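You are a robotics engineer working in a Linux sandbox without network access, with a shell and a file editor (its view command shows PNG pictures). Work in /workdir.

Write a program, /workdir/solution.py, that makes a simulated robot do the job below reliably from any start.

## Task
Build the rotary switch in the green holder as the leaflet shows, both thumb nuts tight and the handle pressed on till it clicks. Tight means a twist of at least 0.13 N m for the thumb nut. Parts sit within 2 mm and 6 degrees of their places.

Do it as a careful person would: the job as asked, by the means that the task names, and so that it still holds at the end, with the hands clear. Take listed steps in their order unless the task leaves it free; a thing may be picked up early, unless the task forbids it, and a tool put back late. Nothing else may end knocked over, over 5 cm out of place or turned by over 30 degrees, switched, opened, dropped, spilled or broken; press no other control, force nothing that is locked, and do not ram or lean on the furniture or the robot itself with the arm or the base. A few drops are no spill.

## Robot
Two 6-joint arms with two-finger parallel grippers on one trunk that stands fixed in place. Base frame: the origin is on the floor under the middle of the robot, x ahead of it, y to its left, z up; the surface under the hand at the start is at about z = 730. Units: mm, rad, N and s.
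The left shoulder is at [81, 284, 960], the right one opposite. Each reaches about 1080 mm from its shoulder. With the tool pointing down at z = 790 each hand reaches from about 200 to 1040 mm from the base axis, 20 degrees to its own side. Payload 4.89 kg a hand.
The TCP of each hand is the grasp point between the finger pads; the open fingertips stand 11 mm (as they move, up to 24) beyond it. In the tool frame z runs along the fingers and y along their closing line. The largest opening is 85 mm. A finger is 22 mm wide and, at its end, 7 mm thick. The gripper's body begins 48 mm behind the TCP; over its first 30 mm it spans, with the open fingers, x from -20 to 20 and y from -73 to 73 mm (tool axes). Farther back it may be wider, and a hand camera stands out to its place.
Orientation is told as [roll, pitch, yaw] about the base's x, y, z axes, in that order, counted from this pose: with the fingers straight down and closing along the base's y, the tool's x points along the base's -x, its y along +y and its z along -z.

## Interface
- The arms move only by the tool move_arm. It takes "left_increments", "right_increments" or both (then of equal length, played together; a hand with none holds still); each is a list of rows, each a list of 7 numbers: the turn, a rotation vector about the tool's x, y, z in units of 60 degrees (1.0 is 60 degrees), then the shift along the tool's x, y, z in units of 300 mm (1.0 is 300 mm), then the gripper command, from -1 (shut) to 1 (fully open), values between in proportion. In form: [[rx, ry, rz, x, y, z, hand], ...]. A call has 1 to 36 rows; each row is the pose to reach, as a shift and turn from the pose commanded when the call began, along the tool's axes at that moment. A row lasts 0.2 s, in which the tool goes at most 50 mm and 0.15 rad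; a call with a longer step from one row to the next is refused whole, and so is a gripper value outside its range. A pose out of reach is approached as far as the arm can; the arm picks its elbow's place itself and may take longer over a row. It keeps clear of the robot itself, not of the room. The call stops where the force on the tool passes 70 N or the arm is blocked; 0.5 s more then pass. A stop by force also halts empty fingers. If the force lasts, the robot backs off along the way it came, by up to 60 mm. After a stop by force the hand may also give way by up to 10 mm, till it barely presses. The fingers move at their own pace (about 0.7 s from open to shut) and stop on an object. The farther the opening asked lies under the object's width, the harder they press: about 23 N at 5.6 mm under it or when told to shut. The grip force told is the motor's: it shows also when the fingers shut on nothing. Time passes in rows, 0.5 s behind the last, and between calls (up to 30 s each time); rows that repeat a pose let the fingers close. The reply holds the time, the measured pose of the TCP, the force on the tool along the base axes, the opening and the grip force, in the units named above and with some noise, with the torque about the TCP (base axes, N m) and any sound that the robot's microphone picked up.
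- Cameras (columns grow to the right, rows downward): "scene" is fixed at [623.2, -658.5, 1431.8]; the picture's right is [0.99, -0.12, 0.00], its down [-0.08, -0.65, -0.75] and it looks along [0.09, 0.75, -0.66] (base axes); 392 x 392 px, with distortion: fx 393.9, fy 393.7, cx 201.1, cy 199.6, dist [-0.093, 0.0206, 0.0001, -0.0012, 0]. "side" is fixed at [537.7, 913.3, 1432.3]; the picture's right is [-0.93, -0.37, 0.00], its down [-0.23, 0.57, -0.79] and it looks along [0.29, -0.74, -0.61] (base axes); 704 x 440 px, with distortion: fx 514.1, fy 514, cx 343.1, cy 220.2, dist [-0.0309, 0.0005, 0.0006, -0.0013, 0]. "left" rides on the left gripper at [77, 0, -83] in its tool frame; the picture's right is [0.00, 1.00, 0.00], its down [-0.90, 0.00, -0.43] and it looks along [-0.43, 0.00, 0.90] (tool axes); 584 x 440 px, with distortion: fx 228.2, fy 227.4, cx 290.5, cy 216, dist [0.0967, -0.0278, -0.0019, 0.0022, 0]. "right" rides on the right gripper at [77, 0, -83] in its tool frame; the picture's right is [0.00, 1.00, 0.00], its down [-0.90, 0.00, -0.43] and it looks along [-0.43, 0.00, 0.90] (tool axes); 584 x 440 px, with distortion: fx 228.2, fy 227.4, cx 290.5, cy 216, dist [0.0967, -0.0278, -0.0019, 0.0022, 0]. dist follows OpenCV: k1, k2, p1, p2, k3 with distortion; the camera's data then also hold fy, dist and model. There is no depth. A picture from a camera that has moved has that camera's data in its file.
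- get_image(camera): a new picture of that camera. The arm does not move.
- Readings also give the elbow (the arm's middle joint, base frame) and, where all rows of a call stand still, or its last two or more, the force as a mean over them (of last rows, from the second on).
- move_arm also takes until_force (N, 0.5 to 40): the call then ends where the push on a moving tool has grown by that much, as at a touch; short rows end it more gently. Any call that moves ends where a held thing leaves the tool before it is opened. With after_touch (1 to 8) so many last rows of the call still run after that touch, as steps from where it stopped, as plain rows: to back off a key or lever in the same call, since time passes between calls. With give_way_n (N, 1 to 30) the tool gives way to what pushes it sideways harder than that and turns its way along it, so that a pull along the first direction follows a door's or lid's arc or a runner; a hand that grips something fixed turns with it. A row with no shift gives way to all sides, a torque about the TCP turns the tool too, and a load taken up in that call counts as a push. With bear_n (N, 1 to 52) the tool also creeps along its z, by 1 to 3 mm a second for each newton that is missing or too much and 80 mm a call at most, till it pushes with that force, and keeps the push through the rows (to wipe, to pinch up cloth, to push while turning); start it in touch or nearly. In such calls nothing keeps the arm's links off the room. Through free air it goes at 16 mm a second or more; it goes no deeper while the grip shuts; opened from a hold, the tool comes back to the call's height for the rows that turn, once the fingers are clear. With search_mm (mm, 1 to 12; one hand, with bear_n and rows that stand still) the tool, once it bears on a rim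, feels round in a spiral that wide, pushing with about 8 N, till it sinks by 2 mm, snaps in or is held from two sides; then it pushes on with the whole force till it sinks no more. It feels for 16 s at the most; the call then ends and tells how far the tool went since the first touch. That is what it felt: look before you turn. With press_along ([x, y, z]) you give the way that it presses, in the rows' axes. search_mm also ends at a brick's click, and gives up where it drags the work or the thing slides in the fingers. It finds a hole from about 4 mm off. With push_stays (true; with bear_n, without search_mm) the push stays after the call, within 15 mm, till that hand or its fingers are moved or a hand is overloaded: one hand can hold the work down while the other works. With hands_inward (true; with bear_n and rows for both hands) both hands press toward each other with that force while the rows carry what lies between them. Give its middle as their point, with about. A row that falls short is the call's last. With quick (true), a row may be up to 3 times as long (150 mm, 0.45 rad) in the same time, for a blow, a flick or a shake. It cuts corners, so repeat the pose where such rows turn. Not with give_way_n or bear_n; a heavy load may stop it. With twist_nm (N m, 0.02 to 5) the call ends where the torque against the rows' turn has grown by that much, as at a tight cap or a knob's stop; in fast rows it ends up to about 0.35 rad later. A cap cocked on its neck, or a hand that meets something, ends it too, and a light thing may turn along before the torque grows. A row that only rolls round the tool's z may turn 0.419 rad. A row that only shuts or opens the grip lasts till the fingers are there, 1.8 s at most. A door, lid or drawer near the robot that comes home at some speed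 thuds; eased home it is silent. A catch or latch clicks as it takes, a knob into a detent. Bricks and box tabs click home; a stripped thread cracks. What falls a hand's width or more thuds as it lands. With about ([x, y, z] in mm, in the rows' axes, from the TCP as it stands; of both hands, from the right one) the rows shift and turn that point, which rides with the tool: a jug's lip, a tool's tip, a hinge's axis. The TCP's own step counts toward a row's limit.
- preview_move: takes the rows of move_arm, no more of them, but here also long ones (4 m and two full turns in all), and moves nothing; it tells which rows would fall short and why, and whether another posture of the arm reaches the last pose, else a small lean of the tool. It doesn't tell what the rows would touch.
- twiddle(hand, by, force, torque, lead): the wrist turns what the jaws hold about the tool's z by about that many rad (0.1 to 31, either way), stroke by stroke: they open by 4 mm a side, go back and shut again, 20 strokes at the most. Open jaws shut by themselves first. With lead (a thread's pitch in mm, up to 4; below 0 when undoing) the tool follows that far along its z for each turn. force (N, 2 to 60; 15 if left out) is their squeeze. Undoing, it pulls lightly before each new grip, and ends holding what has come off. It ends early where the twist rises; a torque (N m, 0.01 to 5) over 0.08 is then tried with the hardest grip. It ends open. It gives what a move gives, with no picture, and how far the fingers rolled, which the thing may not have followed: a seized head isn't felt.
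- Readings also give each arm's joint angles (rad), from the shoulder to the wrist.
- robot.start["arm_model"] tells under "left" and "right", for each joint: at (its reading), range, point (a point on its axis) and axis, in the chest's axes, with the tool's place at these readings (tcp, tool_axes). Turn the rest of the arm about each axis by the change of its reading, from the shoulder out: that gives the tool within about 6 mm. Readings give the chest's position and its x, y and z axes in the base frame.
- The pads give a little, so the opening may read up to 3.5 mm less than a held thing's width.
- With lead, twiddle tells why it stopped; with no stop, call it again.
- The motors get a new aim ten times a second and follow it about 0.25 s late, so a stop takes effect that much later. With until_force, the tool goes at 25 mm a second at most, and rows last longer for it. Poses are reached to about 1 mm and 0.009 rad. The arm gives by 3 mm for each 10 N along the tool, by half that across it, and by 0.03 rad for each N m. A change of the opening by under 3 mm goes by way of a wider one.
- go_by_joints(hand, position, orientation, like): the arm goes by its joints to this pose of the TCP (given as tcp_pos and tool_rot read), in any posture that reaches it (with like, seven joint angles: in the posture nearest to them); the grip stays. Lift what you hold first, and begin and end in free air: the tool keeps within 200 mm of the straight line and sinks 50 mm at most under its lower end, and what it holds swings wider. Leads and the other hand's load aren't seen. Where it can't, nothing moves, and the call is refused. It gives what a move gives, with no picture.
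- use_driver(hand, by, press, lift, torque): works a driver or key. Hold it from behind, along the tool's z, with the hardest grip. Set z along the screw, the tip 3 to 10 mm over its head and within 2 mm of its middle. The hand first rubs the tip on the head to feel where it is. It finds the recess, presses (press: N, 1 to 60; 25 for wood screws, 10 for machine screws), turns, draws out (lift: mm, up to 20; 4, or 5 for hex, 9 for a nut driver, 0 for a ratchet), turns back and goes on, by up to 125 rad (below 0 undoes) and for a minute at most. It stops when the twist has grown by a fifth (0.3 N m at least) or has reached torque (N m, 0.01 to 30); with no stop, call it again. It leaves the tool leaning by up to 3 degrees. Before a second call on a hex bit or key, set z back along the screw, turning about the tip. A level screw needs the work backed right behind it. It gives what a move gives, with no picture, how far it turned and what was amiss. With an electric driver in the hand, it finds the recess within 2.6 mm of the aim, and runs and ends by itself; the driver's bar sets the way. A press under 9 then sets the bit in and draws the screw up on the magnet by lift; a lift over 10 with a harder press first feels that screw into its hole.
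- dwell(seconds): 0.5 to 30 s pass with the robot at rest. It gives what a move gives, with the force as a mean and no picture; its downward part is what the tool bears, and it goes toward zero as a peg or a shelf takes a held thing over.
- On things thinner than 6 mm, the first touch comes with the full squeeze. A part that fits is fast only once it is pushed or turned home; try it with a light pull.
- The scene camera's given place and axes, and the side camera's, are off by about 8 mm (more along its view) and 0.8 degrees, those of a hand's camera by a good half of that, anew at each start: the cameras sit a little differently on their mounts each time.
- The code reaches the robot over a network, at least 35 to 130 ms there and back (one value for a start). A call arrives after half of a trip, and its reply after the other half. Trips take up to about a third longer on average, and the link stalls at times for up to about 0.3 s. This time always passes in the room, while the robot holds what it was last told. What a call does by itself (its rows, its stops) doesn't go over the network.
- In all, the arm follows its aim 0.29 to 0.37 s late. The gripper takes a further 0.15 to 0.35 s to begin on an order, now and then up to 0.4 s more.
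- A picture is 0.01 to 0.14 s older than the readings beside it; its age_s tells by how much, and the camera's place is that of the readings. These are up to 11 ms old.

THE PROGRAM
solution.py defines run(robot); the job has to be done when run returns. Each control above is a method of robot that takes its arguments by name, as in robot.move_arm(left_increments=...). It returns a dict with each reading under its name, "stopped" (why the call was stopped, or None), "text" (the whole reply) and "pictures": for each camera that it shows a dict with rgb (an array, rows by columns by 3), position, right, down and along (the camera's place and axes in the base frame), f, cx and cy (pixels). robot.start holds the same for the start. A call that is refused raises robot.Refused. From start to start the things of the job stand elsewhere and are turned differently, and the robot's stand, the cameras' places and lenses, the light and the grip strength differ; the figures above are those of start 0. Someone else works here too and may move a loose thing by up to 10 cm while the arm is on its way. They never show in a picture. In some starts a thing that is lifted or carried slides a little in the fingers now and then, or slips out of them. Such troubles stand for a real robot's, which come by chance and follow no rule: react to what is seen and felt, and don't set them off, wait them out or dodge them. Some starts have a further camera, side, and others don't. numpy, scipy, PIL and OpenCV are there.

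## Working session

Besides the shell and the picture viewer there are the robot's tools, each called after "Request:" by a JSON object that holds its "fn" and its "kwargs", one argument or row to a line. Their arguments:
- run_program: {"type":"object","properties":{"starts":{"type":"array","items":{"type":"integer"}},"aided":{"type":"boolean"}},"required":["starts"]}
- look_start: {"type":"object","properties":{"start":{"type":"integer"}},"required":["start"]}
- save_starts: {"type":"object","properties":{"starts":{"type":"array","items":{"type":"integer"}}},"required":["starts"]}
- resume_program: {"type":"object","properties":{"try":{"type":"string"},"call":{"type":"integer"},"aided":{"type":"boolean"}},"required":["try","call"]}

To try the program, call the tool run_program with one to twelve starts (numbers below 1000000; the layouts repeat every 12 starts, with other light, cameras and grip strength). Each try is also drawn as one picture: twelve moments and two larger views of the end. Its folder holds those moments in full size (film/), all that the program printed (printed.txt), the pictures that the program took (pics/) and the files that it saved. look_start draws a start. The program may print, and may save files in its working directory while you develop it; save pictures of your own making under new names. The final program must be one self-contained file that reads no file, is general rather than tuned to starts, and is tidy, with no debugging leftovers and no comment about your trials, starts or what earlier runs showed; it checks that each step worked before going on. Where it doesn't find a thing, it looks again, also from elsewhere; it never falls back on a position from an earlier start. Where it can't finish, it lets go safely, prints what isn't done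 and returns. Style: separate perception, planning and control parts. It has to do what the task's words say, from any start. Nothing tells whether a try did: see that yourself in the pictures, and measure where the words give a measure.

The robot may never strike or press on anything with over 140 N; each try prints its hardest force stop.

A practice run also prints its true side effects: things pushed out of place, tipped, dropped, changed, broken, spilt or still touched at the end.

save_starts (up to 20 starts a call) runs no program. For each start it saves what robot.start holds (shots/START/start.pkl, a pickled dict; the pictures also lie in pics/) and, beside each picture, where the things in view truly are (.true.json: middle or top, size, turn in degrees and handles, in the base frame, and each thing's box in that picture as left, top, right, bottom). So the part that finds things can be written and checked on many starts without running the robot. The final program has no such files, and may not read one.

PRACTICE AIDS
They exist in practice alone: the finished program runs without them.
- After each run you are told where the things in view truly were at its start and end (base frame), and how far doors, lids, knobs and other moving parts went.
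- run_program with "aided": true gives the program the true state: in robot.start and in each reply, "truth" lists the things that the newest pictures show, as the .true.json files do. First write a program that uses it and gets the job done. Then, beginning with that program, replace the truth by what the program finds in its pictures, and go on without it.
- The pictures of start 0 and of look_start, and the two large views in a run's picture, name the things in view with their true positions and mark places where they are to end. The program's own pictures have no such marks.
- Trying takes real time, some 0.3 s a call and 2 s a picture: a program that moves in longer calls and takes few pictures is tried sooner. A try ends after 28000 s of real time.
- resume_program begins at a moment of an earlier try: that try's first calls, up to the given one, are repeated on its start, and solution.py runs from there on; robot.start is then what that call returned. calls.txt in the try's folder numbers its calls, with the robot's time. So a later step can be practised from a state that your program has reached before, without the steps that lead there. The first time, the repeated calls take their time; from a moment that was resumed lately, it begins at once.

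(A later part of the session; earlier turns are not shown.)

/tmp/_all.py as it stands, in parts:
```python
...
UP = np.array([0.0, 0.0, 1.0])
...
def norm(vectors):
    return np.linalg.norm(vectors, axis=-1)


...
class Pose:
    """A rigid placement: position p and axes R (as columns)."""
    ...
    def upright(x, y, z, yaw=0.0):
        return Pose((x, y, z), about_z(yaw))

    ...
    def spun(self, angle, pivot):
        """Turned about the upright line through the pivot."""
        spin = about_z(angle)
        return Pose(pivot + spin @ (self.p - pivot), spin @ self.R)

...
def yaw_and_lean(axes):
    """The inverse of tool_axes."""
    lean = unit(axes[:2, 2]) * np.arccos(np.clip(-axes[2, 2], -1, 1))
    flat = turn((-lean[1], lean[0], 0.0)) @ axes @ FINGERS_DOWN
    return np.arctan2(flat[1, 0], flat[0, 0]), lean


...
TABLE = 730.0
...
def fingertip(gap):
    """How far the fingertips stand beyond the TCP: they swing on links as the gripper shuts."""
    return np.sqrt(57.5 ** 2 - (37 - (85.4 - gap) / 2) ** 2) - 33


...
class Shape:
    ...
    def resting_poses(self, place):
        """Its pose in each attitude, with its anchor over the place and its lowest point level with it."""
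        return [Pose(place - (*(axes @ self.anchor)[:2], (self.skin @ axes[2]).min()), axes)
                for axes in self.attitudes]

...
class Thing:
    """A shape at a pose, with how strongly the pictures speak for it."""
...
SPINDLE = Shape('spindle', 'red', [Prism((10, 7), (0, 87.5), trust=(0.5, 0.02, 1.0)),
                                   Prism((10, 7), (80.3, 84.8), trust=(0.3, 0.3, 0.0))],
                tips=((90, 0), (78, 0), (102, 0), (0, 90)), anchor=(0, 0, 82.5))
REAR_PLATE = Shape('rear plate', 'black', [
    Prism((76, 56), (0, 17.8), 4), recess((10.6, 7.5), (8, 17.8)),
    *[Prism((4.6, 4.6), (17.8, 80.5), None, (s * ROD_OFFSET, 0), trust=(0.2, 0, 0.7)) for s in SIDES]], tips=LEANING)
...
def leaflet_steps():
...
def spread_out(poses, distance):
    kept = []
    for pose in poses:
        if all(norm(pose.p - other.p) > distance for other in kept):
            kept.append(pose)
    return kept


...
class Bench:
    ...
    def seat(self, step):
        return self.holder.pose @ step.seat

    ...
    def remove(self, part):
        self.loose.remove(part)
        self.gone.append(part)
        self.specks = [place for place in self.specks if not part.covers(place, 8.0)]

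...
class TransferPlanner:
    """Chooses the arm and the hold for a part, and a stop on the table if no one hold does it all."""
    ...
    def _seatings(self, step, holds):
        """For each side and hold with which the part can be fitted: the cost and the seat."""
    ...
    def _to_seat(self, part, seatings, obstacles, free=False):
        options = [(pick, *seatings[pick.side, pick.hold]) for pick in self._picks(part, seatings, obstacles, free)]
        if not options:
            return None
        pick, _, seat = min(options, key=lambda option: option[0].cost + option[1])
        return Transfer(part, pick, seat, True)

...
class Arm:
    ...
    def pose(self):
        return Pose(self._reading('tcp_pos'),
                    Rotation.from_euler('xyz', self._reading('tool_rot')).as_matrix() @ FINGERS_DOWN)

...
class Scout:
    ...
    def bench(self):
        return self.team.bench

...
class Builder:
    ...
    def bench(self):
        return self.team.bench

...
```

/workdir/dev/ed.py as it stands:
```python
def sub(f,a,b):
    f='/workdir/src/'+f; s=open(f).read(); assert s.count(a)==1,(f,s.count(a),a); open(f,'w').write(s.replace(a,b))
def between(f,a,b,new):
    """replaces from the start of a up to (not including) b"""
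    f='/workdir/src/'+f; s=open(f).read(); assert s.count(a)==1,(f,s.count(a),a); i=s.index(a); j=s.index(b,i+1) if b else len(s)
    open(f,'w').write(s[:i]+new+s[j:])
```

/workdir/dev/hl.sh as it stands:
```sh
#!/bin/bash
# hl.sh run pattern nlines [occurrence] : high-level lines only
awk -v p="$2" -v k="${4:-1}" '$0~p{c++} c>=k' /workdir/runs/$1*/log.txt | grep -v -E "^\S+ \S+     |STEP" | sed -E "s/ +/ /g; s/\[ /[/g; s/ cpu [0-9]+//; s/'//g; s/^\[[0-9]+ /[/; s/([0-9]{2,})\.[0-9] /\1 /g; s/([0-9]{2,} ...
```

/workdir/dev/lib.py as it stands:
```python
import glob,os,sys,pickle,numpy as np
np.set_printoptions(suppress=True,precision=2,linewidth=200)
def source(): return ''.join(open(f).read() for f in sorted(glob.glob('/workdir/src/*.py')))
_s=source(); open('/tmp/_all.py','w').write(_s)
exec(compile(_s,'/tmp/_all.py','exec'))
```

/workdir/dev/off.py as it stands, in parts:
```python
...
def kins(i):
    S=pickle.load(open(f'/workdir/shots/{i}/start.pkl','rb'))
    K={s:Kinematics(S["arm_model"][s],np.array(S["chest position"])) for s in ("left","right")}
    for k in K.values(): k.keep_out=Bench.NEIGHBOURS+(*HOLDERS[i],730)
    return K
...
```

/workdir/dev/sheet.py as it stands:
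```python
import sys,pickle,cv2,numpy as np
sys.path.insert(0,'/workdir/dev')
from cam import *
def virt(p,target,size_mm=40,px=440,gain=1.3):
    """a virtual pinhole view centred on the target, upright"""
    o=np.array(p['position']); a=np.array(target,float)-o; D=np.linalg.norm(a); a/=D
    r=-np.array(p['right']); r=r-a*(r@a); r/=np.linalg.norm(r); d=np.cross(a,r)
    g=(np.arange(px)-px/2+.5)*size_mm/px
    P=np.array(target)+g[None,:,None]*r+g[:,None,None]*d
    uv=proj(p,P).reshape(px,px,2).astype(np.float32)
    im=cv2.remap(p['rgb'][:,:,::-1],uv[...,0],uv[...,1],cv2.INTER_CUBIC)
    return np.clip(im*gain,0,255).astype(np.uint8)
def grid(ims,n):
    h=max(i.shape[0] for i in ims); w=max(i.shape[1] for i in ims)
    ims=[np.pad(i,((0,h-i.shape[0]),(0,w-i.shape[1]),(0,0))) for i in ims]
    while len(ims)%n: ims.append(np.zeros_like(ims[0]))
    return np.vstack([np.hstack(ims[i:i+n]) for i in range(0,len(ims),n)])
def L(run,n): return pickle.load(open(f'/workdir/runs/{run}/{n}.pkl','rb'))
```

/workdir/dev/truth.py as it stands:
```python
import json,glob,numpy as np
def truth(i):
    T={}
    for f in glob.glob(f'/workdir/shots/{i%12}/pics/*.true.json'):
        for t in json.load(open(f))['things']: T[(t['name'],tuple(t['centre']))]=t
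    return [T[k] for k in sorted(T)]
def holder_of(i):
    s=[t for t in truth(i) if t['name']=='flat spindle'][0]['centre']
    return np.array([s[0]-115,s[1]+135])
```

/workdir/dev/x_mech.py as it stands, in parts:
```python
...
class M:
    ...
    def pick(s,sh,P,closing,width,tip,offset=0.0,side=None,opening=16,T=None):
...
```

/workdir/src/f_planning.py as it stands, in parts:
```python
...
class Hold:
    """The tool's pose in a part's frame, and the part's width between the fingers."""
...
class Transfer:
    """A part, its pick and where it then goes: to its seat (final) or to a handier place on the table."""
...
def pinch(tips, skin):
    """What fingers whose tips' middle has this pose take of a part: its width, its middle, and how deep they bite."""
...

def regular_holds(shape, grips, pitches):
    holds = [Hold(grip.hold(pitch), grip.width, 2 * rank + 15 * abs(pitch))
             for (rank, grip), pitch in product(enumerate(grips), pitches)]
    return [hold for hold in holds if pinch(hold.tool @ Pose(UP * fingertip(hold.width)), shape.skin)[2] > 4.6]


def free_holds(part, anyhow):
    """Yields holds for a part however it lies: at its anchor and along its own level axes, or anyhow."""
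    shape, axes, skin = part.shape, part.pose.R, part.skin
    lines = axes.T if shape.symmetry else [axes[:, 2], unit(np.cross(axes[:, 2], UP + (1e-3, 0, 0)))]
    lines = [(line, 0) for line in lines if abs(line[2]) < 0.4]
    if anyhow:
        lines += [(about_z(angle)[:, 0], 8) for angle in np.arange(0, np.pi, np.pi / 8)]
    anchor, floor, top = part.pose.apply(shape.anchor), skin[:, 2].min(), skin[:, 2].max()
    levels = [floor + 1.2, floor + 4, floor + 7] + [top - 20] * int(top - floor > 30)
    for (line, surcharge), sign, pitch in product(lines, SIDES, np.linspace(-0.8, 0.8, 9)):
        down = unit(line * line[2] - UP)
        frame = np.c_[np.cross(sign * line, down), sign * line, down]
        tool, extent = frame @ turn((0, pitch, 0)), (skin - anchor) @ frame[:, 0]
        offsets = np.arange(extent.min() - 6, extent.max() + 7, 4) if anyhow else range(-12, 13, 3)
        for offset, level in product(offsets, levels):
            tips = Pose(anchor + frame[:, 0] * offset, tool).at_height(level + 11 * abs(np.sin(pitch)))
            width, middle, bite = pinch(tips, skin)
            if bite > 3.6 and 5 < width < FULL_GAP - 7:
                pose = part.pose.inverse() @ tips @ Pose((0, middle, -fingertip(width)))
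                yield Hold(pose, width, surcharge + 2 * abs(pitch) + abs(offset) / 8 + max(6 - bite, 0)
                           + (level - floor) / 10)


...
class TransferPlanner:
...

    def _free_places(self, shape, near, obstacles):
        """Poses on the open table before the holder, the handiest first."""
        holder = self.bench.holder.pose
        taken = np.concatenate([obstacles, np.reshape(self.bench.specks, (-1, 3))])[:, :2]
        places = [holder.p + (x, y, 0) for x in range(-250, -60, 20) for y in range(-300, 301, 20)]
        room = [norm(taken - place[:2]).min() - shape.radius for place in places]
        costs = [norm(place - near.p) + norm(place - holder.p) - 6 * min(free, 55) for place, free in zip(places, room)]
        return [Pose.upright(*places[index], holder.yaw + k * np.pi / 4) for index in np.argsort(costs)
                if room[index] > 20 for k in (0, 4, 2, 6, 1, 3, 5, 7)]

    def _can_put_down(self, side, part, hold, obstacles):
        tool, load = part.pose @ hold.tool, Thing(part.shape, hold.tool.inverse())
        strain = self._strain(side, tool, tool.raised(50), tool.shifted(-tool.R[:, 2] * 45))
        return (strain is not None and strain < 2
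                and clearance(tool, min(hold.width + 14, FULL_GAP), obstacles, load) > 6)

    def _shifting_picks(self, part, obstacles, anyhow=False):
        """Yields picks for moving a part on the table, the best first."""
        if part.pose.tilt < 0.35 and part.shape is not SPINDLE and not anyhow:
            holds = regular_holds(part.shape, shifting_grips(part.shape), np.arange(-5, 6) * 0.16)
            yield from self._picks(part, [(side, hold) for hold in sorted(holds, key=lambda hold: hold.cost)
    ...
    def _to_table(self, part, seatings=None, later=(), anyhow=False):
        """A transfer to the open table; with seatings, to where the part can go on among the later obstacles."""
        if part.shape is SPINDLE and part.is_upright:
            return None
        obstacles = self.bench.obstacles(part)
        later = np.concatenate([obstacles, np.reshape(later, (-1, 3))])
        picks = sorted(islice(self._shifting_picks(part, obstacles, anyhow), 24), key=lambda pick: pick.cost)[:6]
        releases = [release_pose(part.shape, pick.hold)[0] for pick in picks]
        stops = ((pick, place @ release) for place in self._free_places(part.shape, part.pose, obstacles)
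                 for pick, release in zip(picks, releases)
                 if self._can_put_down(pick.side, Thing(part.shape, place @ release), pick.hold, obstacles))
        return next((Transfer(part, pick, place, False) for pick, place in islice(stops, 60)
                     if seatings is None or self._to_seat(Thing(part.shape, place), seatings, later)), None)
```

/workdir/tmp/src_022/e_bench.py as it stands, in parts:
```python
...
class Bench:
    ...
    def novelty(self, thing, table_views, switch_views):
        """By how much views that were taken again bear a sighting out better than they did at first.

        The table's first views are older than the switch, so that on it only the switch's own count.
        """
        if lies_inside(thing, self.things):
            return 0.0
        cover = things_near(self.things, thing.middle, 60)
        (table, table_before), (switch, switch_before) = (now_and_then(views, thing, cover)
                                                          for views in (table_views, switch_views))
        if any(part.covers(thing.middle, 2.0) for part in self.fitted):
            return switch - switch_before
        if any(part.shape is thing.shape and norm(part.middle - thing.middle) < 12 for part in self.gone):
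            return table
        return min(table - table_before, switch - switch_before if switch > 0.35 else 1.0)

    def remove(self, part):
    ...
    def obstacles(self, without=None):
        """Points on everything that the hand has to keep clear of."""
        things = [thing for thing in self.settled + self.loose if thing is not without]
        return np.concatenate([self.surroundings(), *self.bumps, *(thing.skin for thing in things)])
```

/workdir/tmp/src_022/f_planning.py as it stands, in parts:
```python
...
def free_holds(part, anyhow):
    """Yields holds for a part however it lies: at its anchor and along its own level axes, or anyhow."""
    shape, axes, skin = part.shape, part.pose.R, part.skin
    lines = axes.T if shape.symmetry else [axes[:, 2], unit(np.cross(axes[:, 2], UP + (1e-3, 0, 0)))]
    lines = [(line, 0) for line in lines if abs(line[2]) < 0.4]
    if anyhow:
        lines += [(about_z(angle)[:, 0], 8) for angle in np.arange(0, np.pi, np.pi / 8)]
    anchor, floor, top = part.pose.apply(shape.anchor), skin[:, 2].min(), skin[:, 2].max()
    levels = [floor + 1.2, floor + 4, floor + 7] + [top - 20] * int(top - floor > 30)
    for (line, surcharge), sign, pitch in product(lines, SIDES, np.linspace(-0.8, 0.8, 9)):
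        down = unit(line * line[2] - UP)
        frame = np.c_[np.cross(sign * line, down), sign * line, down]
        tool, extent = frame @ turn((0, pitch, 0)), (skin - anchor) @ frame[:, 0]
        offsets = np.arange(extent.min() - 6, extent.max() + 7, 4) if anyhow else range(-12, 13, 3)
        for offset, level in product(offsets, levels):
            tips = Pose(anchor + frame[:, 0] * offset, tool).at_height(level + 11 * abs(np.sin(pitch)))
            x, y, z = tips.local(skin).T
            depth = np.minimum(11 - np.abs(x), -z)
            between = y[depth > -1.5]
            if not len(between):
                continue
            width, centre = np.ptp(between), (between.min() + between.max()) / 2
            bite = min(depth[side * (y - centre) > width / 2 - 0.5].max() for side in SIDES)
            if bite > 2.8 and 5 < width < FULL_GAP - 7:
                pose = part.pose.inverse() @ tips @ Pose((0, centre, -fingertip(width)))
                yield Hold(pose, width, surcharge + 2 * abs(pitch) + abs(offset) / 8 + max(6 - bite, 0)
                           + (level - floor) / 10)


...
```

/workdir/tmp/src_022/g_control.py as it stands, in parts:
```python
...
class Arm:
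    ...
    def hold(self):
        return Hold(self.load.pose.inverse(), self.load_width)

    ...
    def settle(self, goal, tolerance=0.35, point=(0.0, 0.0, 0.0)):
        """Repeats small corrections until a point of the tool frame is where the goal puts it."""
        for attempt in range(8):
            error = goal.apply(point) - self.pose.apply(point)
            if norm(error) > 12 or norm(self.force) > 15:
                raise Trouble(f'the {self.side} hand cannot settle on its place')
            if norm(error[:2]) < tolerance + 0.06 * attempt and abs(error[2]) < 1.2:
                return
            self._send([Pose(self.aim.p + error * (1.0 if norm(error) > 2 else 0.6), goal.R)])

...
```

```bash
cd /workdir/dev; cat > t_ed.py <<'EOF'
from ed import *
between('f_planning.py','def regular_holds(','def free_holds(','''def regular_holds(shape, grips, pitches):
    """Yields the holds that these grips give at these pitches, save those that would slip off."""
    for (rank, grip), pitch in product(enumerate(grips), pitches):
        tool = grip.hold(pitch)
        bite = pinch(tool @ Pose(UP * fingertip(grip.width)), shape.skin)[2]
        if bite > 4:
            yield Hold(tool, grip.width, 2 * rank + 15 * abs(pitch) + 3 * max(5 - bite, 0))


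''')
sub('g_control.py','and abs(error[2]) < 1.2:','and -0.8 < error[2] < 1.2:')
EOF
python t_ed.py; python build.py x_log; (python t_plan.py no 0 1 2 3 4 5 > ../tmp/p1.txt 2>&1 & python t_plan.py no 6 7 8 9 10 11 > ../tmp/p2.txt 2>&1; wait); cat ../tmp/p1.txt ../tmp/p2.txt; ./hl.sh 022_start6004 "STEP bridge 6" 30 | cut -c1-220
```

```text
2410 lines
0 6s rear:Lp0.2o8 spin:Rp0.4 deck:L red:Lp0.2 brid:L brid:L deck:L yell:L brid:L brid:Rp0.1 deck:L blue:L brid:L brid:Rp0.3>L fron:Lp0.2o9>L thum:L thum:L mark:L hand:Rp0.2
1 9s rear:L spin:Rp0.1 deck:L red:R brid:L brid:R deck:L yell:L brid:R brid:R deck:L blue:R>R brid:L brid:R fron:L thum:R thum:L mark:R hand:R
2 10s rear:L spin:L deck:L red:Lo5 brid:L brid:L deck:L yell:R brid:R brid:R deck:L blue:L brid:Ro14 brid:R fron:L thum:L thum:R mark:R>R hand:R
3 11s rear:L spin:Lp0.2 deck:L red:L brid:Lo8 brid:L deck:L yell:Rp0.2 brid:L brid:Lo14 deck:L blue:Rp0.3>L brid:L brid:L fron:L thum:Lo14 thum:R>L mark:Lo8>L hand:L
4 9s rear:L spin:R deck:L red:Rp0.1 brid:R brid:Ro14 deck:L yell:Rp0.5>R brid:R brid:R deck:Rp0.2 blue:Lp0.1 brid:R brid:L fron:L thum:R thum:R mark:L hand:R
5 8s rear:L spin:R deck:L red:R brid:R brid:R deck:L yell:L brid:R brid:R deck:R blue:L brid:R brid:R fron:L thum:L thum:R mark:R hand:R
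6 9s rear:L spin:L deck:L red:L brid:L brid:L deck:L yell:L brid:L brid:L deck:L blue:L brid:R brid:Rp0.2>R fron:R thum:R thum:R mark:L hand:L
7 13s rear:[bridge]Rp0.2>R spin:Rp0.1 deck:L red:L brid:L brid:L deck:L yell:R brid:R brid:R deck:Lp0.6>L blue:L brid:R brid:R fron:L thum:R thum:R mark:L hand:R
8 9s rear:[front plate]Rp0.5>R spin:Rp0.2 deck:Lp0.1 red:L brid:Rp0.1 brid:Rp0.1 deck:L yell:R brid:Lp0.1 brid:R deck:L blue:R brid:Lp0.1 brid:R fron:R thum:R thum:R>L mark:L hand:R
9 6s rear:L spin:Rp0.2 deck:L red:L brid:Lo14 brid:L deck:L yell:L brid:L brid:L deck:L blue:L brid:L brid:R fron:L thum:R thum:R>L mark:L hand:L
10 10s rear:[handle]Lp0.5o5>R spin:Rp0.2 deck:Lp0.2 red:R brid:R brid:R deck:Lp0.2 yell:Rp0.1o14 brid:Rp0.1 brid:R deck:R blue:R brid:R brid:Rp0.3>R fron:Lp0.3o9>R thum:R thum:R mark:Rp0.1 hand:R
11 7s rear:L spin:Rp0.1 deck:L red:R brid:R brid:Rp0.1 deck:R yell:R brid:R brid:R deck:Lp0.3o9>L blue:L brid:R brid:R fron:Lp0.1 thum:L thum:L mark:L hand:L
[925] TAKE bridge [835 75 735] yaw 86 tilt 0 sc 0.58 left w 16 open 38 lean [0 -0.] cost 0.7
[944] SEEN None
[944] SEARCH bridge [835 75 735] yaw 86 tilt 0 sc 0.58
[995] FALLEN 13 [bridge [808 -43 804] yaw 90 tilt 0 sc 0.58, bridge [710 21 734] yaw 41 tilt 90 sc 0.55, bridge [769 -33 815 ] yaw 90 tilt 81 sc 0.54]
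[1051] EXAMINE bridge [845 310 734] yaw 0 tilt 90 sc 0.34 -> bridge [846 309 735] yaw -0 tilt 122 sc 0.13
[1083] EXAMINE bridge [884 310 734] yaw -1 tilt 90 sc 0.31 -> bridge [885 309 734] yaw -0 tilt 125 sc 0.11
[1116] EXAMINE bridge [873 310 734] yaw 0 tilt 90 sc 0.32 -> bridge [872 309 735] yaw -0 tilt 121 sc 0.11
[1116] FOUND None merit 0.00
[1212] FALLEN 13 [bridge [808 -43 803] yaw 90 tilt 0 sc 0.58, bridge [710 21 734] yaw 40 tilt 90 sc 0.57, bridge [771 -43 799] yaw 89 tilt 90 sc 0.42]
[1267] EXAMINE bridge [859 310 734] yaw 0 tilt 90 sc 0.32 -> bridge [859 309 735] yaw 0 tilt 121 sc 0.11
[1298] EXAMINE bridge [866 310 734] yaw 0 tilt 90 sc 0.32 -> bridge [866 309 734] yaw 0 tilt 126 sc 0.08
[1329] EXAMINE bridge [871 310 734] yaw 0 tilt 90 sc 0.32 -> bridge [871 309 735 ] yaw 0 tilt 125 sc 0.08
[1329] FOUND None merit 0.00
[1480] STOCK again 6 bridge [711 20 735] yaw 41 tilt 0 sc 0.36
[1480] TAKE bridge [711 20 735] yaw 41 tilt 0 sc 0.36 left w 16 open 38 lean [-0 0.] cost 0.1
[1517] SEEN None
[1517] SEARCH bridge [711 20 735] yaw 41 tilt 0 sc 0.36
[1569] FALLEN 8 [bridge [709 21 734] yaw 40 tilt 90 sc 0.55, bridge [808 -43 803] yaw 90 tilt 5 sc 0.48, bridge [770 -43 799] yaw 90 tilt 90 sc 0.43]
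[1621] EXAMINE bridge [709 21 734] yaw 40 tilt 90 sc 0.55 -> bridge [710 21 734] yaw 39 tilt 90 sc 0.57
[1621] FOUND bridge [710 21 734] yaw 39 tilt 90 sc 0.57 merit 0.50
[1621] TAKE bridge [710 21 734] yaw 39 tilt 90 sc 0.57 left w 15 open 38 lean [-0.12 0.16] cost 9.6
[1649] PUT [697 -24 734] yaw 90 tilt 33 False
[1686] EXAMINE bridge [699 -24 736] yaw 90 tilt 33 sc 1.00 -> bridge [705 -25 734] yaw 91 tilt 90 sc 0.52
[1686] TAKE bridge [705 -25 734] yaw 91 tilt 90 sc 0.52 left w 15 open 38 lean [0 -0.] cost 10.2
[1708] PUT [696 -24 733] yaw 90 tilt 44 False
[1744] EXAMINE bridge [699 -24 736] yaw 90 tilt 44 sc 1.00 -> bridge [704 -24 734] yaw 90 tilt 90 sc 0.52
[1744] TAKE bridge [704 -24 734] yaw 90 tilt 90 sc 0.52 left w 15 open 38 lean [0 -0.] cost 10.2
[1764] PUT [696 -24 733] yaw 90 tilt 44 False
[1801] EXAMINE bridge [699 -24 736] yaw 90 tilt 44 sc 1.00 -> bridge [703 -26 734] yaw 91 tilt 90 sc 0.53
[1801] TAKE bridge [703 -26 734] yaw 91 tilt 90 sc 0.53 left w 15 open 38 lean [-0 0.] cost 10.2
```

```bash
cd /workdir/dev; cat > t_ed.py <<'EOF'
from ed import *
between('f_planning.py','    def _free_places(','    def _can_put_down(','''    def _free_places(self, shape, near, obstacles):
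        """Poses on the open table before the holder, the handiest first.

        A leaning hand needs room from tall things, and a place where the like has been tried before comes late.
        """
        holder = self.bench.holder.pose
        places = holder.p + [(x, y, 0) for x in range(-250, -60, 20) for y in range(-300, 301, 20)]

        def room_from(points, most):
            points = np.reshape(points, (-1, 3))
            return np.array([norm((points - place)[:, :2]).min(initial=most) for place in places])

        room = room_from([*obstacles, *self.bench.specks], 55 + shape.radius) - shape.radius
        tried = [part.middle for part in self.bench.gone if part.shape is shape and not part.is_upright]
        costs = (norm(places - near.p) + norm(places - holder.p) - 6 * room - 3 * room_from(tried, 60)
                 - 3 * room_from(obstacles[obstacles[:, 2] > TABLE + 40], 160))
        return [Pose.upright(*places[index], holder.yaw + k * np.pi / 4) for index in np.argsort(costs)
                if room[index] > 20 for k in (0, 4, 2, 6, 1, 3, 5, 7)]

''')
sub('e_bench.py','''        return min(table - table_before, switch - switch_before if switch > 0.35 else 1.0)
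''','''        gain = table - table_before
        return max(min(gain, switch - switch_before), gain / 2) if switch > 0.35 else gain
''')
EOF
python t_ed.py; python build.py x_log; (python t_plan.py no 0 3 4 7 8 10 > ../tmp/p1.txt 2>&1 & python t_plan.py fall 0 4 8 10 > ../tmp/p2.txt 2>&1; wait); cat ../tmp/p1.txt ../tmp/p2.txt; grep -h "nov" ../runs/022_start6004/log.txt | head
```

```text
2420 lines
0 6s rear:Lp0.2o8 spin:Rp0.4 deck:L red:Lp0.2 brid:L brid:L deck:L yell:L brid:L brid:Rp0.1 deck:L blue:L brid:L brid:Rp0.3>L fron:Lp0.2o9>L thum:L thum:L mark:L hand:Rp0.2
3 10s rear:L spin:Lp0.2 deck:L red:L brid:Lo8 brid:L deck:L yell:Rp0.2 brid:L brid:Lo14 deck:L blue:Rp0.3>L brid:L brid:L fron:L thum:Lo14 thum:R>L mark:Lo8>L hand:L
4 7s rear:L spin:R deck:L red:Rp0.1 brid:R brid:Ro14 deck:L yell:Rp0.5>R brid:R brid:R deck:Rp0.2 blue:Lp0.1 brid:R brid:L fron:L thum:R thum:R mark:L hand:R
7 9s rear:[bridge]Rp0.2>R spin:Rp0.1 deck:L red:L brid:L brid:L deck:L yell:R brid:R brid:R deck:Lp0.6>L blue:L brid:R brid:R fron:L thum:R thum:R mark:L hand:R
8 27s rear:[front plate]Rp0.5>R spin:Rp0.2 deck:Lp0.1 red:L brid:Rp0.1 brid:Rp0.1 deck:L yell:R brid:Lp0.1 brid:R deck:L blue:R brid:Lp0.1 brid:R fron:R thum:R thum:R>R>R>R>R>R>LOOP!!~22s mark:R hand:R
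10 7s rear:[handle]Lp0.5o5>R spin:Rp0.2 deck:Lp0.2 red:R brid:R brid:R deck:Lp0.2 yell:Rp0.1o14 brid:Rp0.1 brid:R deck:R blue:R brid:R brid:Rp0.3>R fron:Lp0.3o9>R thum:R thum:R mark:Rp0.1 hand:R
0 50s rear<0>:L spin<90>:L>(t90 d0)Lp0.8 deck<90>:Lp0.6o9>(t10 d0)L red<90>:Lp0.6>(t10 d2)L brid<90>:Rp0.6>(t79 d0)Lp0.8>L brid<90>:Lp0.8o8>(t0 d6)L deck<90>:Lp0.8>(t2 d0)L yell<90>:Lp0.8>(t0 d3)L brid<90>:Lp0.8>L brid<90>:Lp0.4o14>(t21 d0)L deck<180>:Lp0.8>(t88 d0)Lp0.8>(t2 d0)L blue<0>:L brid<90>:Lp0.8>(t0 d6)L brid<180>:Lp0.8>(t88 d7)Rp0.4>(t21 d1)L fron<90>:Rp0.8>L thum<90>:Lp0.2>(t56 d1)L thum<90>:Lp0.2>(t33 d0)L mark<0>:L>L hand<0>:L
4 94s rear<0>:Lo14 spin<90>:R>(t90 d-0)R>(t90 d-0)R>(t90 d-0)R>(t90 d-0)R>(t90 d-0)R>(t90 d-0)LOOP!! deck<180>:Rp0.8>(t88 d-0)Rp0.8>(t2 d-0)[spindle]R>(t90 d-0)[spindle]R>(t90 d-0)[spindle]R>(t90 d-0)[spindle]R>(t90 d-0)LOOP!! red<90>:Rp0.4o14>(t21 d1)[spindle]R>(t90 d-0)[spindle]R>(t90 d-0)[spindle]R>(t90 d-0)[spindle]R>(t90 d-0)[spindle]R>(t90 d-0)LOOP!! brid<180>:Rp0.4>(t111 d-0)Rp0.8>[spindle]R>(t90 d-0)[spindle]R>(t90 d-0)[spindle]R>(t90 d-0)[spindle]R>(t90 d-0)LOOP!! brid<0>:[spindle]R>(t90 d-0)[spindle]R>(t90 d-0)[spindle]R>(t90 d-0)[spindle]R>(t90 d-0)[spindle]R>(t90 d-0)[spindle]R>(t90 d-0)LOOP!! deck<180>:Lp0.8>(t88 d-0)Lp0.8>(t2 d-0)[spindle]L>(t90 d-0)[spindle]L>(t90 d-0)[spindle]L>(t90 d-0)[spindle]L>(t90 d-0)LOOP!! yell<0>:[spindle]L>(t90 d-0)[spindle]L>(t90 d-0)[spindle]L>(t90 d-0)[spindle]L>(t90 d-0)[spindle]L>(t90 d-0)[spindle]L>(t90 d-0)LOOP!! brid<90>:Lo5>(t44 d-0)[spindle]L>(t90 d-0)[spindle]L>(t90 d-0)[spindle]L>(t90 d-0)[spindle]L>(t90 d-0)[spindle]L>(t90 d-0)LOOP!!~13s brid<90>:Lp0.4o5>(t21 d1)[spindle]L>(t90 d-0)[spindle]L>(t90 d-0)[spindle]L>(t90 d-0)[spindle]L>(t90 d-0)[spindle]L>(t90 d-0)LOOP!! deck<0>:[spindle]L>(t90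 d-0)[spindle]L>(t90 d-0)[spindle]L>(t90 d-0)[spindle]L>(t90 d-0)[spindle]L>(t90 d-0)[spindle]L>(t90 d-0)LOOP!! blue<90>:Lp0.6>(t10 d2)[spindle]L>(t90 d-0)[spindle]L>(t90 d-0)[spindle]L>(t90 d-0)[spindle]L>(t90 d-0)[spindle]L>(t90 d-0)LOOP!! brid<90>:Lp0.8>[spindle]L>(t90 d-0)[spindle]R>(t90 d-0)[spindle]R>(t90 d-0)[spindle]R>(t90 d-0)[spindle]R>(t90 d-0)LOOP!! brid<0>:[spindle]R>(t90 d-0)[spindle]R>(t90 d-0)[spindle]R>(t90 d-0)[spindle]R>(t90 d-0)[spindle]R>(t90 d-0)[spindle]R>(t90 d-0)LOOP!! fron<90>:Lp0.6>(t10 d-0)[spindle]R>(t90 d-0)[spindle]R>(t90 d-0)[spindle]R>(t90 d-0)[spindle]R>(t90 d-0)[spindle]R>(t90 d-0)LOOP!!~9s thum<0>:[spindle]R>(t90 d-0)[spindle]R>(t90 d-0)[spindle]R>(t90 d-0)[spindle]R>(t90 d-0)[spindle]R>(t90 d-0)[spindle]R>(t90 d-0)LOOP!! thum<0>:[spindle]R>(t90 d-0)[spindle]R>(t90 d-0)[spindle]R>(t90 d-0)[spindle]R>(t90 d-0)[spindle]R>(t90 d-0)[spindle]R>(t90 d-0)LOOP!! mark<0>:[spindle]R>(t90 d-0)[spindle]R>(t90 d-0)[spindle]R>(t90 d-0)[spindle]R>(t90 d-0)[spindle]R>(t90 d-0)[spindle]R>(t90 d-0)LOOP!! hand<112>:Rp0.6>(t32 d-0)[spindle]R>(t90 d-0)[spindle]R>(t90 d-0)[spindle]R>(t90 d-0)[spindle]R>(t90 d-0)[spindle]R>(t90 d-0)LOOP!!
8 128s rear<0>:[front plate]Rp0.5>Rp0.6o9>L~10s spin<90>:Ro5>(t90 d-0)R>(t90 d-0)R>(t90 d-0)R>(t90 d-0)R>(t90 d-0)R>(t90 d-0)LOOP!! deck<180>:Lp0.8o9>(t88 d-0)Lp0.6o9>(t10 d-0)[spindle]L>(t90 d-0)[spindle]L>(t90 d-0)[spindle]L>(t90 d-0)[spindle]L>(t90 d-0)LOOP!!~12s red<90>:Ro14>(t44 d-0)[spindle]R>(t90 d-0)[spindle]R>(t90 d-0)[spindle]R>(t90 d-0)[spindle]R>(t90 d-0)[spindle]R>(t90 d-0)LOOP!! brid<90>:Rp0.2o14>(t56 d-0)[spindle]R>(t90 d-0)[spindle]R>(t90 d-0)[spindle]R>(t90 d-0)[spindle]R>(t90 d-0)[spindle]R>(t90 d-0)LOOP!! brid<0>:[spindle]R>(t90 d-0)[spindle]R>(t90 d-0)[spindle]R>(t90 d-0)[spindle]R>(t90 d-0)[spindle]R>(t90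 d-0)[spindle]R>(t90 d-0)LOOP!! deck<0>:[spindle]R>(t90 d-0)[spindle]R>(t90 d-0)[spindle]R>(t90 d-0)[spindle]R>(t90 d-0)[spindle]R>(t90 d-0)[spindle]R>(t90 d-0)LOOP!! yell<0>:[spindle]R>(t90 d-0)[spindle]R>(t90 d-0)[spindle]R>(t90 d-0)[spindle]R>(t90 d-0)[spindle]R>(t90 d-0)[spindle]R>(t90 d-0)LOOP!! brid<180>:Rp0.8>(t88 d1)Rp0.8>[spindle]R>(t90 d-0)[spindle]R>(t90 d-0)[spindle]R>(t90 d-0)[spindle]R>(t90 d-0)LOOP!! brid<90>:Rp0.2o5>(t33 d-0)[spindle]R>(t90 d-0)[spindle]R>(t90 d-0)[spindle]R>(t90 d-0)[spindle]R>(t90 d-0)[spindle]R>(t90 d-0)LOOP!! deck<90>:Rp0.6o9>(t10 d-0)[spindle]R>(t90 d-0)[spindle]R>(t90 d-0)[spindle]R>(t90 d-0)[spindle]R>(t90 d-0)[spindle]R>(t90 d-0)LOOP!! blue<90>:Rp0.2>(t33 d3)[spindle]R>(t90 d-0)[spindle]R>(t90 d-0)[spindle]R>(t90 d-0)[spindle]R>(t90 d-0)[spindle]R>(t90 d-0)LOOP!!~12s brid<90>:Rp0.8o5>(t0 d6)[spindle]R>(t90 d-0)[spindle]R>(t90 d-0)[spindle]R>(t90 d-0)[spindle]R>(t90 d-0)[spindle]R>(t90 d-0)LOOP!! brid<90>:Rp0.2>(t90 d-0)Rp0.8>[spindle]R>(t90 d-0)[spindle]R>(t90 d-0)[spindle]R>(t90 d-0)[spindle]R>(t90 d-0)LOOP!!~13s fron<0>:[spindle]R>(t90 d-0)[spindle]R>(t90 d-0)[spindle]R>(t90 d-0)[spindle]R>(t90 d-0)[spindle]R>(t90 d-0)[spindle]R>(t90 d-0)LOOP!! thum<180>:Lp0.2>(t123 d-0)Lp0.8>(t88 d6)Lp0.8>(t0 d2)[spindle]L>(t90 d-0)[spindle]L>(t90 d-0)[spindle]L>(t90 d-0)LOOP!! thum<90>:Lo8>(t44 d7)[spindle]L>(t90 d-0)[spindle]L>(t90 d-0)[spindle]L>(t90 d-0)[spindle]L>(t90 d-0)[spindle]L>(t90 d-0)LOOP!!~12s mark<0>:[spindle]L>(t90 d-0)[spindle]L>(t90 d-0)[spindle]L>(t90 d-0)[spindle]L>(t90 d-0)[spindle]L>(t90 d-0)[spindle]L>(t90 d-0)LOOP!! hand<0>:[spindle]L>(t90 d-0)[spindle]L>(t90 d-0)[spindle]L>(t90 d-0)[spindle]L>(t90 d-0)[spindle]L>(t90 d-0)[spindle]L>(t90 d-0)LOOP!!
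10 73s rear<0>:[handle]Lp0.5o5>Rp0.1 spin<90>:Rp0.8o5 deck<90>:Rp0.8o9>R red<0>:R brid<0>:Ro5 brid<90>:Lp0.8>(t0 d6)R deck<90>:Rp0.6>(t10 d0)R~10s yell<0>:R brid<90>:Lp0.2>(t33 d2)R brid<90>:Rp0.2o8>(t33 d0)R deck<0>:Ro8 blue<90>:Lp0.8>(t0 d3)R brid<0>:R brid<180>:Rp0.2>(t123 d0)Rp0.8>(t88 d1)Rp0.8>R~11s fron<90>:Rp0.2>(t56 d0)R~12s thum<180>:Rp0.8>(t88 d6)Rp0.6>(t10 d2)R thum<180>:Lp0.8>(t88 d6)Lp0.4>(t21 d2)L mark<0>:Rp0.2o14>R~13s hand<0>:Ro8
[106 308]       nov deck [912.9 -50.4 737.5] yaw 43 tilt 0 sc 0.67 0.62
[114 332]       nov deck [913.2 -50.8 737.5] yaw -137 tilt 0 sc 0.64 0.61
[114 332]       nov deck [913.2 -50.8 737.5] yaw 43 tilt 0 sc 0.64 0.61
[216 582]       nov deck [821.7  76.2 737.5] yaw 99 tilt 0 sc 0.64 0.53
[216 582]       nov deck [790.6 -45.6 766. ] yaw 90 tilt 0 sc 0.62 0.0
[224 617]       nov deck [821.8  76.  737.5] yaw 99 tilt 0 sc 0.64 0.52
[224 617]       nov deck [821.8  76.  737.5] yaw 99 tilt 0 sc 0.64 0.52
[389 995]       nov bridge [808.9 -43.2 804.5] yaw 90 tilt 0 sc 0.58 0.0
[389 995]       nov bridge [710.1  21.4 734.5] yaw 41 tilt 90 sc 0.55 -0.01
[389 995]       nov bridge [769.  -33.3 815. ] yaw 90 tilt 81 sc 0.54 0.02
```

```bash
cd /workdir/dev; cat > t_tmp.py <<'EOF'
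from off import *
i=4
B=bench(i); K=kins(i); P=TransferPlanner(K,B); steps=leaflet_steps()
B.remove([p for p in B.loose if p.shape is REAR_PLATE][0]); B.fitted.append(Thing(REAR_PLATE,B.seat(steps[0])))
B.remove([p for p in B.loose if p.shape is SPINDLE][0])
for j in (1,4):
    place=B.holder.pose.p+(-180,0,0)
    th=Thing(SPINDLE,SPINDLE.resting_poses(place)[j]); t0=time.time()
    H=list(free_holds(th,False)); S=P._seatings(steps[1],H)
    print(j,len(H),len(S),time.time()-t0, sorted({round(float(norm(yaw_and_lean((th.pose@h.tool).R)[1])),1) for h in H}))
    for (side,h) in S:
        print('   ',side,(th.pose@h.tool).p-th.pose.p,yaw_and_lean((th.pose@h.tool).R)[1],round(h.width,1),round(pinch(h.tool@Pose(UP*fingertip(h.width)),SPINDLE.skin)[2],1))
    for y in (-200,-100,0,100,200):
      place=B.holder.pose.p+(-180,y,0)
      print(y,[int(P._to_seat(Thing(SPINDLE,SPINDLE.resting_poses(place)[j].spun(a,place)),S,B.obstacles(),True) is not None) for a in np.arange(8)*np.pi/4])
EOF
python t_tmp.py
```

```text
1 60 0 0.06647682189941406 [0.0, 0.2, 0.4, 0.6]
-200 [0, 0, 0, 0, 0, 0, 0, 0]
-100 [0, 0, 0, 0, 0, 0, 0, 0]
0 [0, 0, 0, 0, 0, 0, 0, 0]
100 [0, 0, 0, 0, 0, 0, 0, 0]
200 [0, 0, 0, 0, 0, 0, 0, 0]
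4 212 20 0.26155829429626465 [0.0, 0.2, 0.4, 0.6, 0.8]
    right [88.05  0.   21.13] [-0.8  0. ] 7.0 4.8
    left [88.05  0.   21.13] [-0.8  0. ] 7.0 4.8
    right [91.05  0.   21.13] [-0.8  0. ] 7.0 5.0
    left [91.05  0.   21.13] [-0.8  0. ] 7.0 5.0
    right [94.05  0.   21.13] [-0.8  0. ] 7.0 5.4
    left [94.05  0.   21.13] [-0.8  0. ] 7.0 5.4
    right [97.05  0.   21.13] [-0.8  0. ] 7.0 5.6
    left [97.05  0.   21.13] [-0.8  0. ] 7.0 5.6
    right [100.05   0.    21.13] [-0.8  0. ] 7.0 3.7
    left [100.05   0.    21.13] [-0.8  0. ] 7.0 3.7
    right [100.05   0.    21.13] [-0.8  0. ] 7.0 3.7
    left [100.05   0.    21.13] [-0.8  0. ] 7.0 3.7
    right [97.05  0.   21.13] [-0.8  0. ] 7.0 5.6
    left [97.05  0.   21.13] [-0.8  0. ] 7.0 5.6
    right [94.05  0.   21.13] [-0.8  0. ] 7.0 5.4
    left [94.05  0.   21.13] [-0.8  0. ] 7.0 5.4
    right [91.05  0.   21.13] [-0.8  0. ] 7.0 5.0
    left [91.05  0.   21.13] [-0.8  0. ] 7.0 5.0
    right [88.05  0.   21.13] [-0.8  0. ] 7.0 4.8
    left [88.05  0.   21.13] [-0.8  0. ] 7.0 4.8
-200 [1, 1, 1, 1, 1, 1, 1, 1]
-100 [1, 1, 1, 1, 1, 1, 1, 1]
0 [1, 1, 1, 1, 1, 1, 1, 1]
100 [1, 1, 1, 1, 1, 1, 1, 1]
200 [1, 1, 1, 1, 1, 1, 1, 1]
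```

```bash
cd /workdir/dev; cat > t_ed.py <<'EOF'
from ed import *
sub('f_planning.py','if bite > 3.6 and 5 <','if bite > 2.8 and 5 <')
sub('f_planning.py','''                yield Hold(pose, width, surcharge + 2 * abs(pitch) + abs(offset) / 8 + max(6 - bite, 0)
                           + (level - floor) / 10)''','''                yield Hold(pose, width, surcharge + 2 * abs(pitch) + abs(offset) / 8 + max(6 - bite, 0) ** 1.5
                           + (level - floor) / 10)''')
sub('f_planning.py','''        return [Pose.upright(*places[index], holder.yaw + k * np.pi / 4) for index in np.argsort(costs)
                if room[index] > 20 for k in (0, 4, 2, 6, 1, 3, 5, 7)]
''','''        spots = spread_out([Pose(places[index]) for index in np.argsort(costs) if room[index] > 20], 35)
        return [Pose.upright(*spot.p, holder.yaw + k * np.pi / 4) for spot in spots for k in (0, 4, 2, 6, 1, 3, 5, 7)]
''')
between('f_planning.py','        stops = ((pick, place @ release)',None,'''        stops = (next((Transfer(part, pick, place @ release, False) for pick, release in zip(picks, releases)
                       if self._can_put_down(pick.side, Thing(part.shape, place @ release), pick.hold, obstacles)), None)
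                 for place in self._free_places(part.shape, part.pose, obstacles))
        return next((stop for stop in islice(filter(None, stops), 150)
                     if seatings is None or self._to_seat(Thing(part.shape, stop.target), seatings, later)), None)
''')
EOF
python t_ed.py; python build.py x_log; (python t_plan.py no 0 1 2 3 4 5 6 7 8 9 10 11 > ../tmp/p1.txt 2>&1 & python t_plan.py fall 0 4 8 10 > ../tmp/p2.txt 2>&1; wait); cat ../tmp/p1.txt; cut -c1-900 ../tmp/p2.txt
```

```text
2420 lines
0 6s rear:Lp0.2o8 spin:Rp0.4 deck:L red:Lp0.2 brid:L brid:L deck:L yell:L brid:L brid:Rp0.1 deck:L blue:L brid:L brid:Rp0.3>L fron:Lp0.2o9>L thum:L thum:L mark:L hand:Rp0.2
1 8s rear:L spin:Rp0.1 deck:L red:R brid:L brid:R deck:L yell:L brid:R brid:R deck:L blue:R>R brid:L brid:R fron:L thum:R thum:L mark:R hand:R
2 11s rear:L spin:L deck:L red:Lo5 brid:L brid:L deck:L yell:R brid:R brid:R deck:L blue:L brid:Ro14 brid:R fron:L thum:L thum:R mark:R>R hand:R
3 13s rear:L spin:Lp0.2 deck:L red:L brid:Lo8 brid:L deck:L yell:Rp0.2 brid:L brid:Lo14 deck:L blue:Rp0.3>L brid:L brid:L fron:L thum:Lo14 thum:R>L mark:Lo8>L hand:L
4 7s rear:L spin:R deck:L red:Rp0.1 brid:R brid:Ro14 deck:L yell:Rp0.5>R brid:R brid:R deck:Rp0.2 blue:Lp0.1 brid:R brid:L fron:L thum:R thum:R mark:L hand:R
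5 6s rear:L spin:R deck:L red:R brid:R brid:R deck:L yell:L brid:R brid:R deck:R blue:L brid:R brid:R fron:L thum:L thum:R mark:R hand:R
6 8s rear:L spin:L deck:L red:L brid:L brid:L deck:L yell:L brid:L brid:L deck:L blue:L brid:R brid:Rp0.2>R fron:R thum:R thum:R mark:L hand:L
7 12s rear:[bridge]Rp0.2>R spin:Rp0.1 deck:L red:L brid:L brid:L deck:L yell:R brid:R brid:R deck:Lp0.6>L blue:L brid:R brid:R fron:L thum:R thum:R mark:L hand:R
8 5s rear:[front plate]Rp0.5>R spin:Rp0.2 deck:Lp0.1 red:L brid:Rp0.1 brid:Rp0.1 deck:L yell:R brid:Lp0.1 brid:R deck:L blue:R brid:Lp0.1 brid:R fron:R thum:R thum:R>L mark:L hand:R
9 5s rear:L spin:Rp0.2 deck:L red:L brid:Lo14 brid:L deck:L yell:L brid:L brid:L deck:L blue:L brid:L brid:R fron:L thum:R thum:R>L mark:L hand:L
10 7s rear:[handle]Lp0.5o5>R spin:Rp0.2 deck:Lp0.2 red:R brid:R brid:R deck:Lp0.2 yell:Rp0.1o14 brid:Rp0.1 brid:R deck:R blue:R brid:R brid:Rp0.3>R fron:Lp0.3o9>R thum:R thum:R mark:Rp0.1 hand:R
11 6s rear:L spin:Rp0.1 deck:L red:R brid:R brid:Rp0.1 deck:R yell:R brid:R brid:R deck:Lp0.2o9>L blue:L brid:R brid:R fron:Lp0.1 thum:L thum:L mark:L hand:L
0 50s rear<0>:L spin<90>:L>(t90 d0)Lp0.8 deck<90>:Lp0.6o9>(t10 d0)L red<90>:Lp0.4>(t21 d1)L brid<90>:Rp0.6>(t79 d0)Lp0.8>L brid<90>:Lp0.8o8>(t0 d6)L deck<90>:Lp0.8>(t2 d0)L yell<90>:Lp0.8>(t0 d3)L brid<90>:Lp0.8>L brid<90>:Lp0.4o14>(t21 d0)L deck<180>:Lp0.8>(t88 d0)Lp0.8>(t2 d0)L blue<0>:L brid<90>:Lp0.8>(t0 d6)L brid<180>:Lp0.8>(t88 d7)Lp0.2>(t33 d0)L fron<90>:Rp0.8>L thum<90>:Lp0.2>(t56 d1)L thum<90>:Lp0.2>(t33 d0)L mark<0>:L>L hand<0>:L
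4 58s rear<0>:Lo14 spin<90>:R>(t90 d-0)Rp0.8 deck<180>:Rp0.8>(t88 d-0)Rp0.8>(t2 d-0)R red<90>:Rp0.4o14>(t21 d1)R brid<180>:Rp0.4>(t111 d-0)Rp0.8>R brid<0>:Lp0.1o5 deck<180>:Lp0.8>(t88 d-0)Lp0.8>(t2 d-0)L yell<0>:L brid<90>:Lp0.2>(t33 d-0)L brid<90>:Lp0.4>(t21 d1)L deck<0>:Rp0.1 blue<0>:R brid<0>:L brid<90>:Lp0.2>(t56 d-0)L fron<90>:Lp0.8>L thum<180>:Rp0.2>(t123 d-0)Rp0.8>(t88 d6)Rp0.6>(t10 d2)R thum<0>:R mark<0>:R hand<112>:Rp0.8>(t20 d-0)R
8 78s rear<0>:[front plate]Rp0.5>Rp0.6o9>L~11s spin<90>:Rp0.8o5 deck<180>:Lp0.8o9>(t88 d-0)Lp0.6o9>(t10 d-0)L red<90>:Rp0.2o14>(t33 d2)R brid<90>:Rp0.2o14>(t56 d-0)Rp0.1 brid<0>:L deck<0>:L yell<0>:Ro14 brid<180>:Rp0.8>(t88 d1)Rp0.6>(t10 d-0)Rp0.1 brid<90>:Rp0.2o5>(t33 d-0)R deck<90>:Rp0.6o9>(t10 d-0)L blue<90>:Rp0.2>(t33 d3)R~11s brid<90>:Rp0.8o5>(t0 d6)Lp0.1 brid<90>:Rp0.2>(t90 d-0)Rp0.8>R~9s fron<0>:L thum<180>:Lp0.8>(t88 d6)Rp0.6>(t10 d2)R thum<180>:Lp0.2>(t123 d-0)Lp0.8>(t88 d6)Lp0.6>(t10 d2)L mark<0>:Lo14 hand<180>:Lp0.8>(t88 d-0)Lp0.6>(t32 d-0)L
10 59s rear<0>:[handle]Lp0.5o5>Rp0.1 spin<90>:Rp0.8o5 deck<90>:Rp0.8o9>R red<0>:R brid<0>:Ro5 brid<90>:Lp0.8>(t0 d6)R deck<90>:Rp0.6>(t10 d0)R yell<0>:R brid<90>:Lp0.2>(t33 d2)R brid<90>:Rp0.2o8>(t33 d0)R deck<0>:Ro8 blue<90>:Lp0.8>(t0 d3)R brid<0>:R brid<180>:Rp0.2>(t123 d0)Rp0.8>(t88 d1)Rp0.8>R~9s fron<90>:Rp0.2>(t56 d0)R thum<180>:Rp0.8>(t88 d6)Rp0.6>(t10 d2)R thum<180>:Lp0.2>(t123 d0)Lp0.8>(t88 d6)Lp0.4>(t21 d2)R mark<0>:Rp0.2o14>R~13s hand<0>:Ro8
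```

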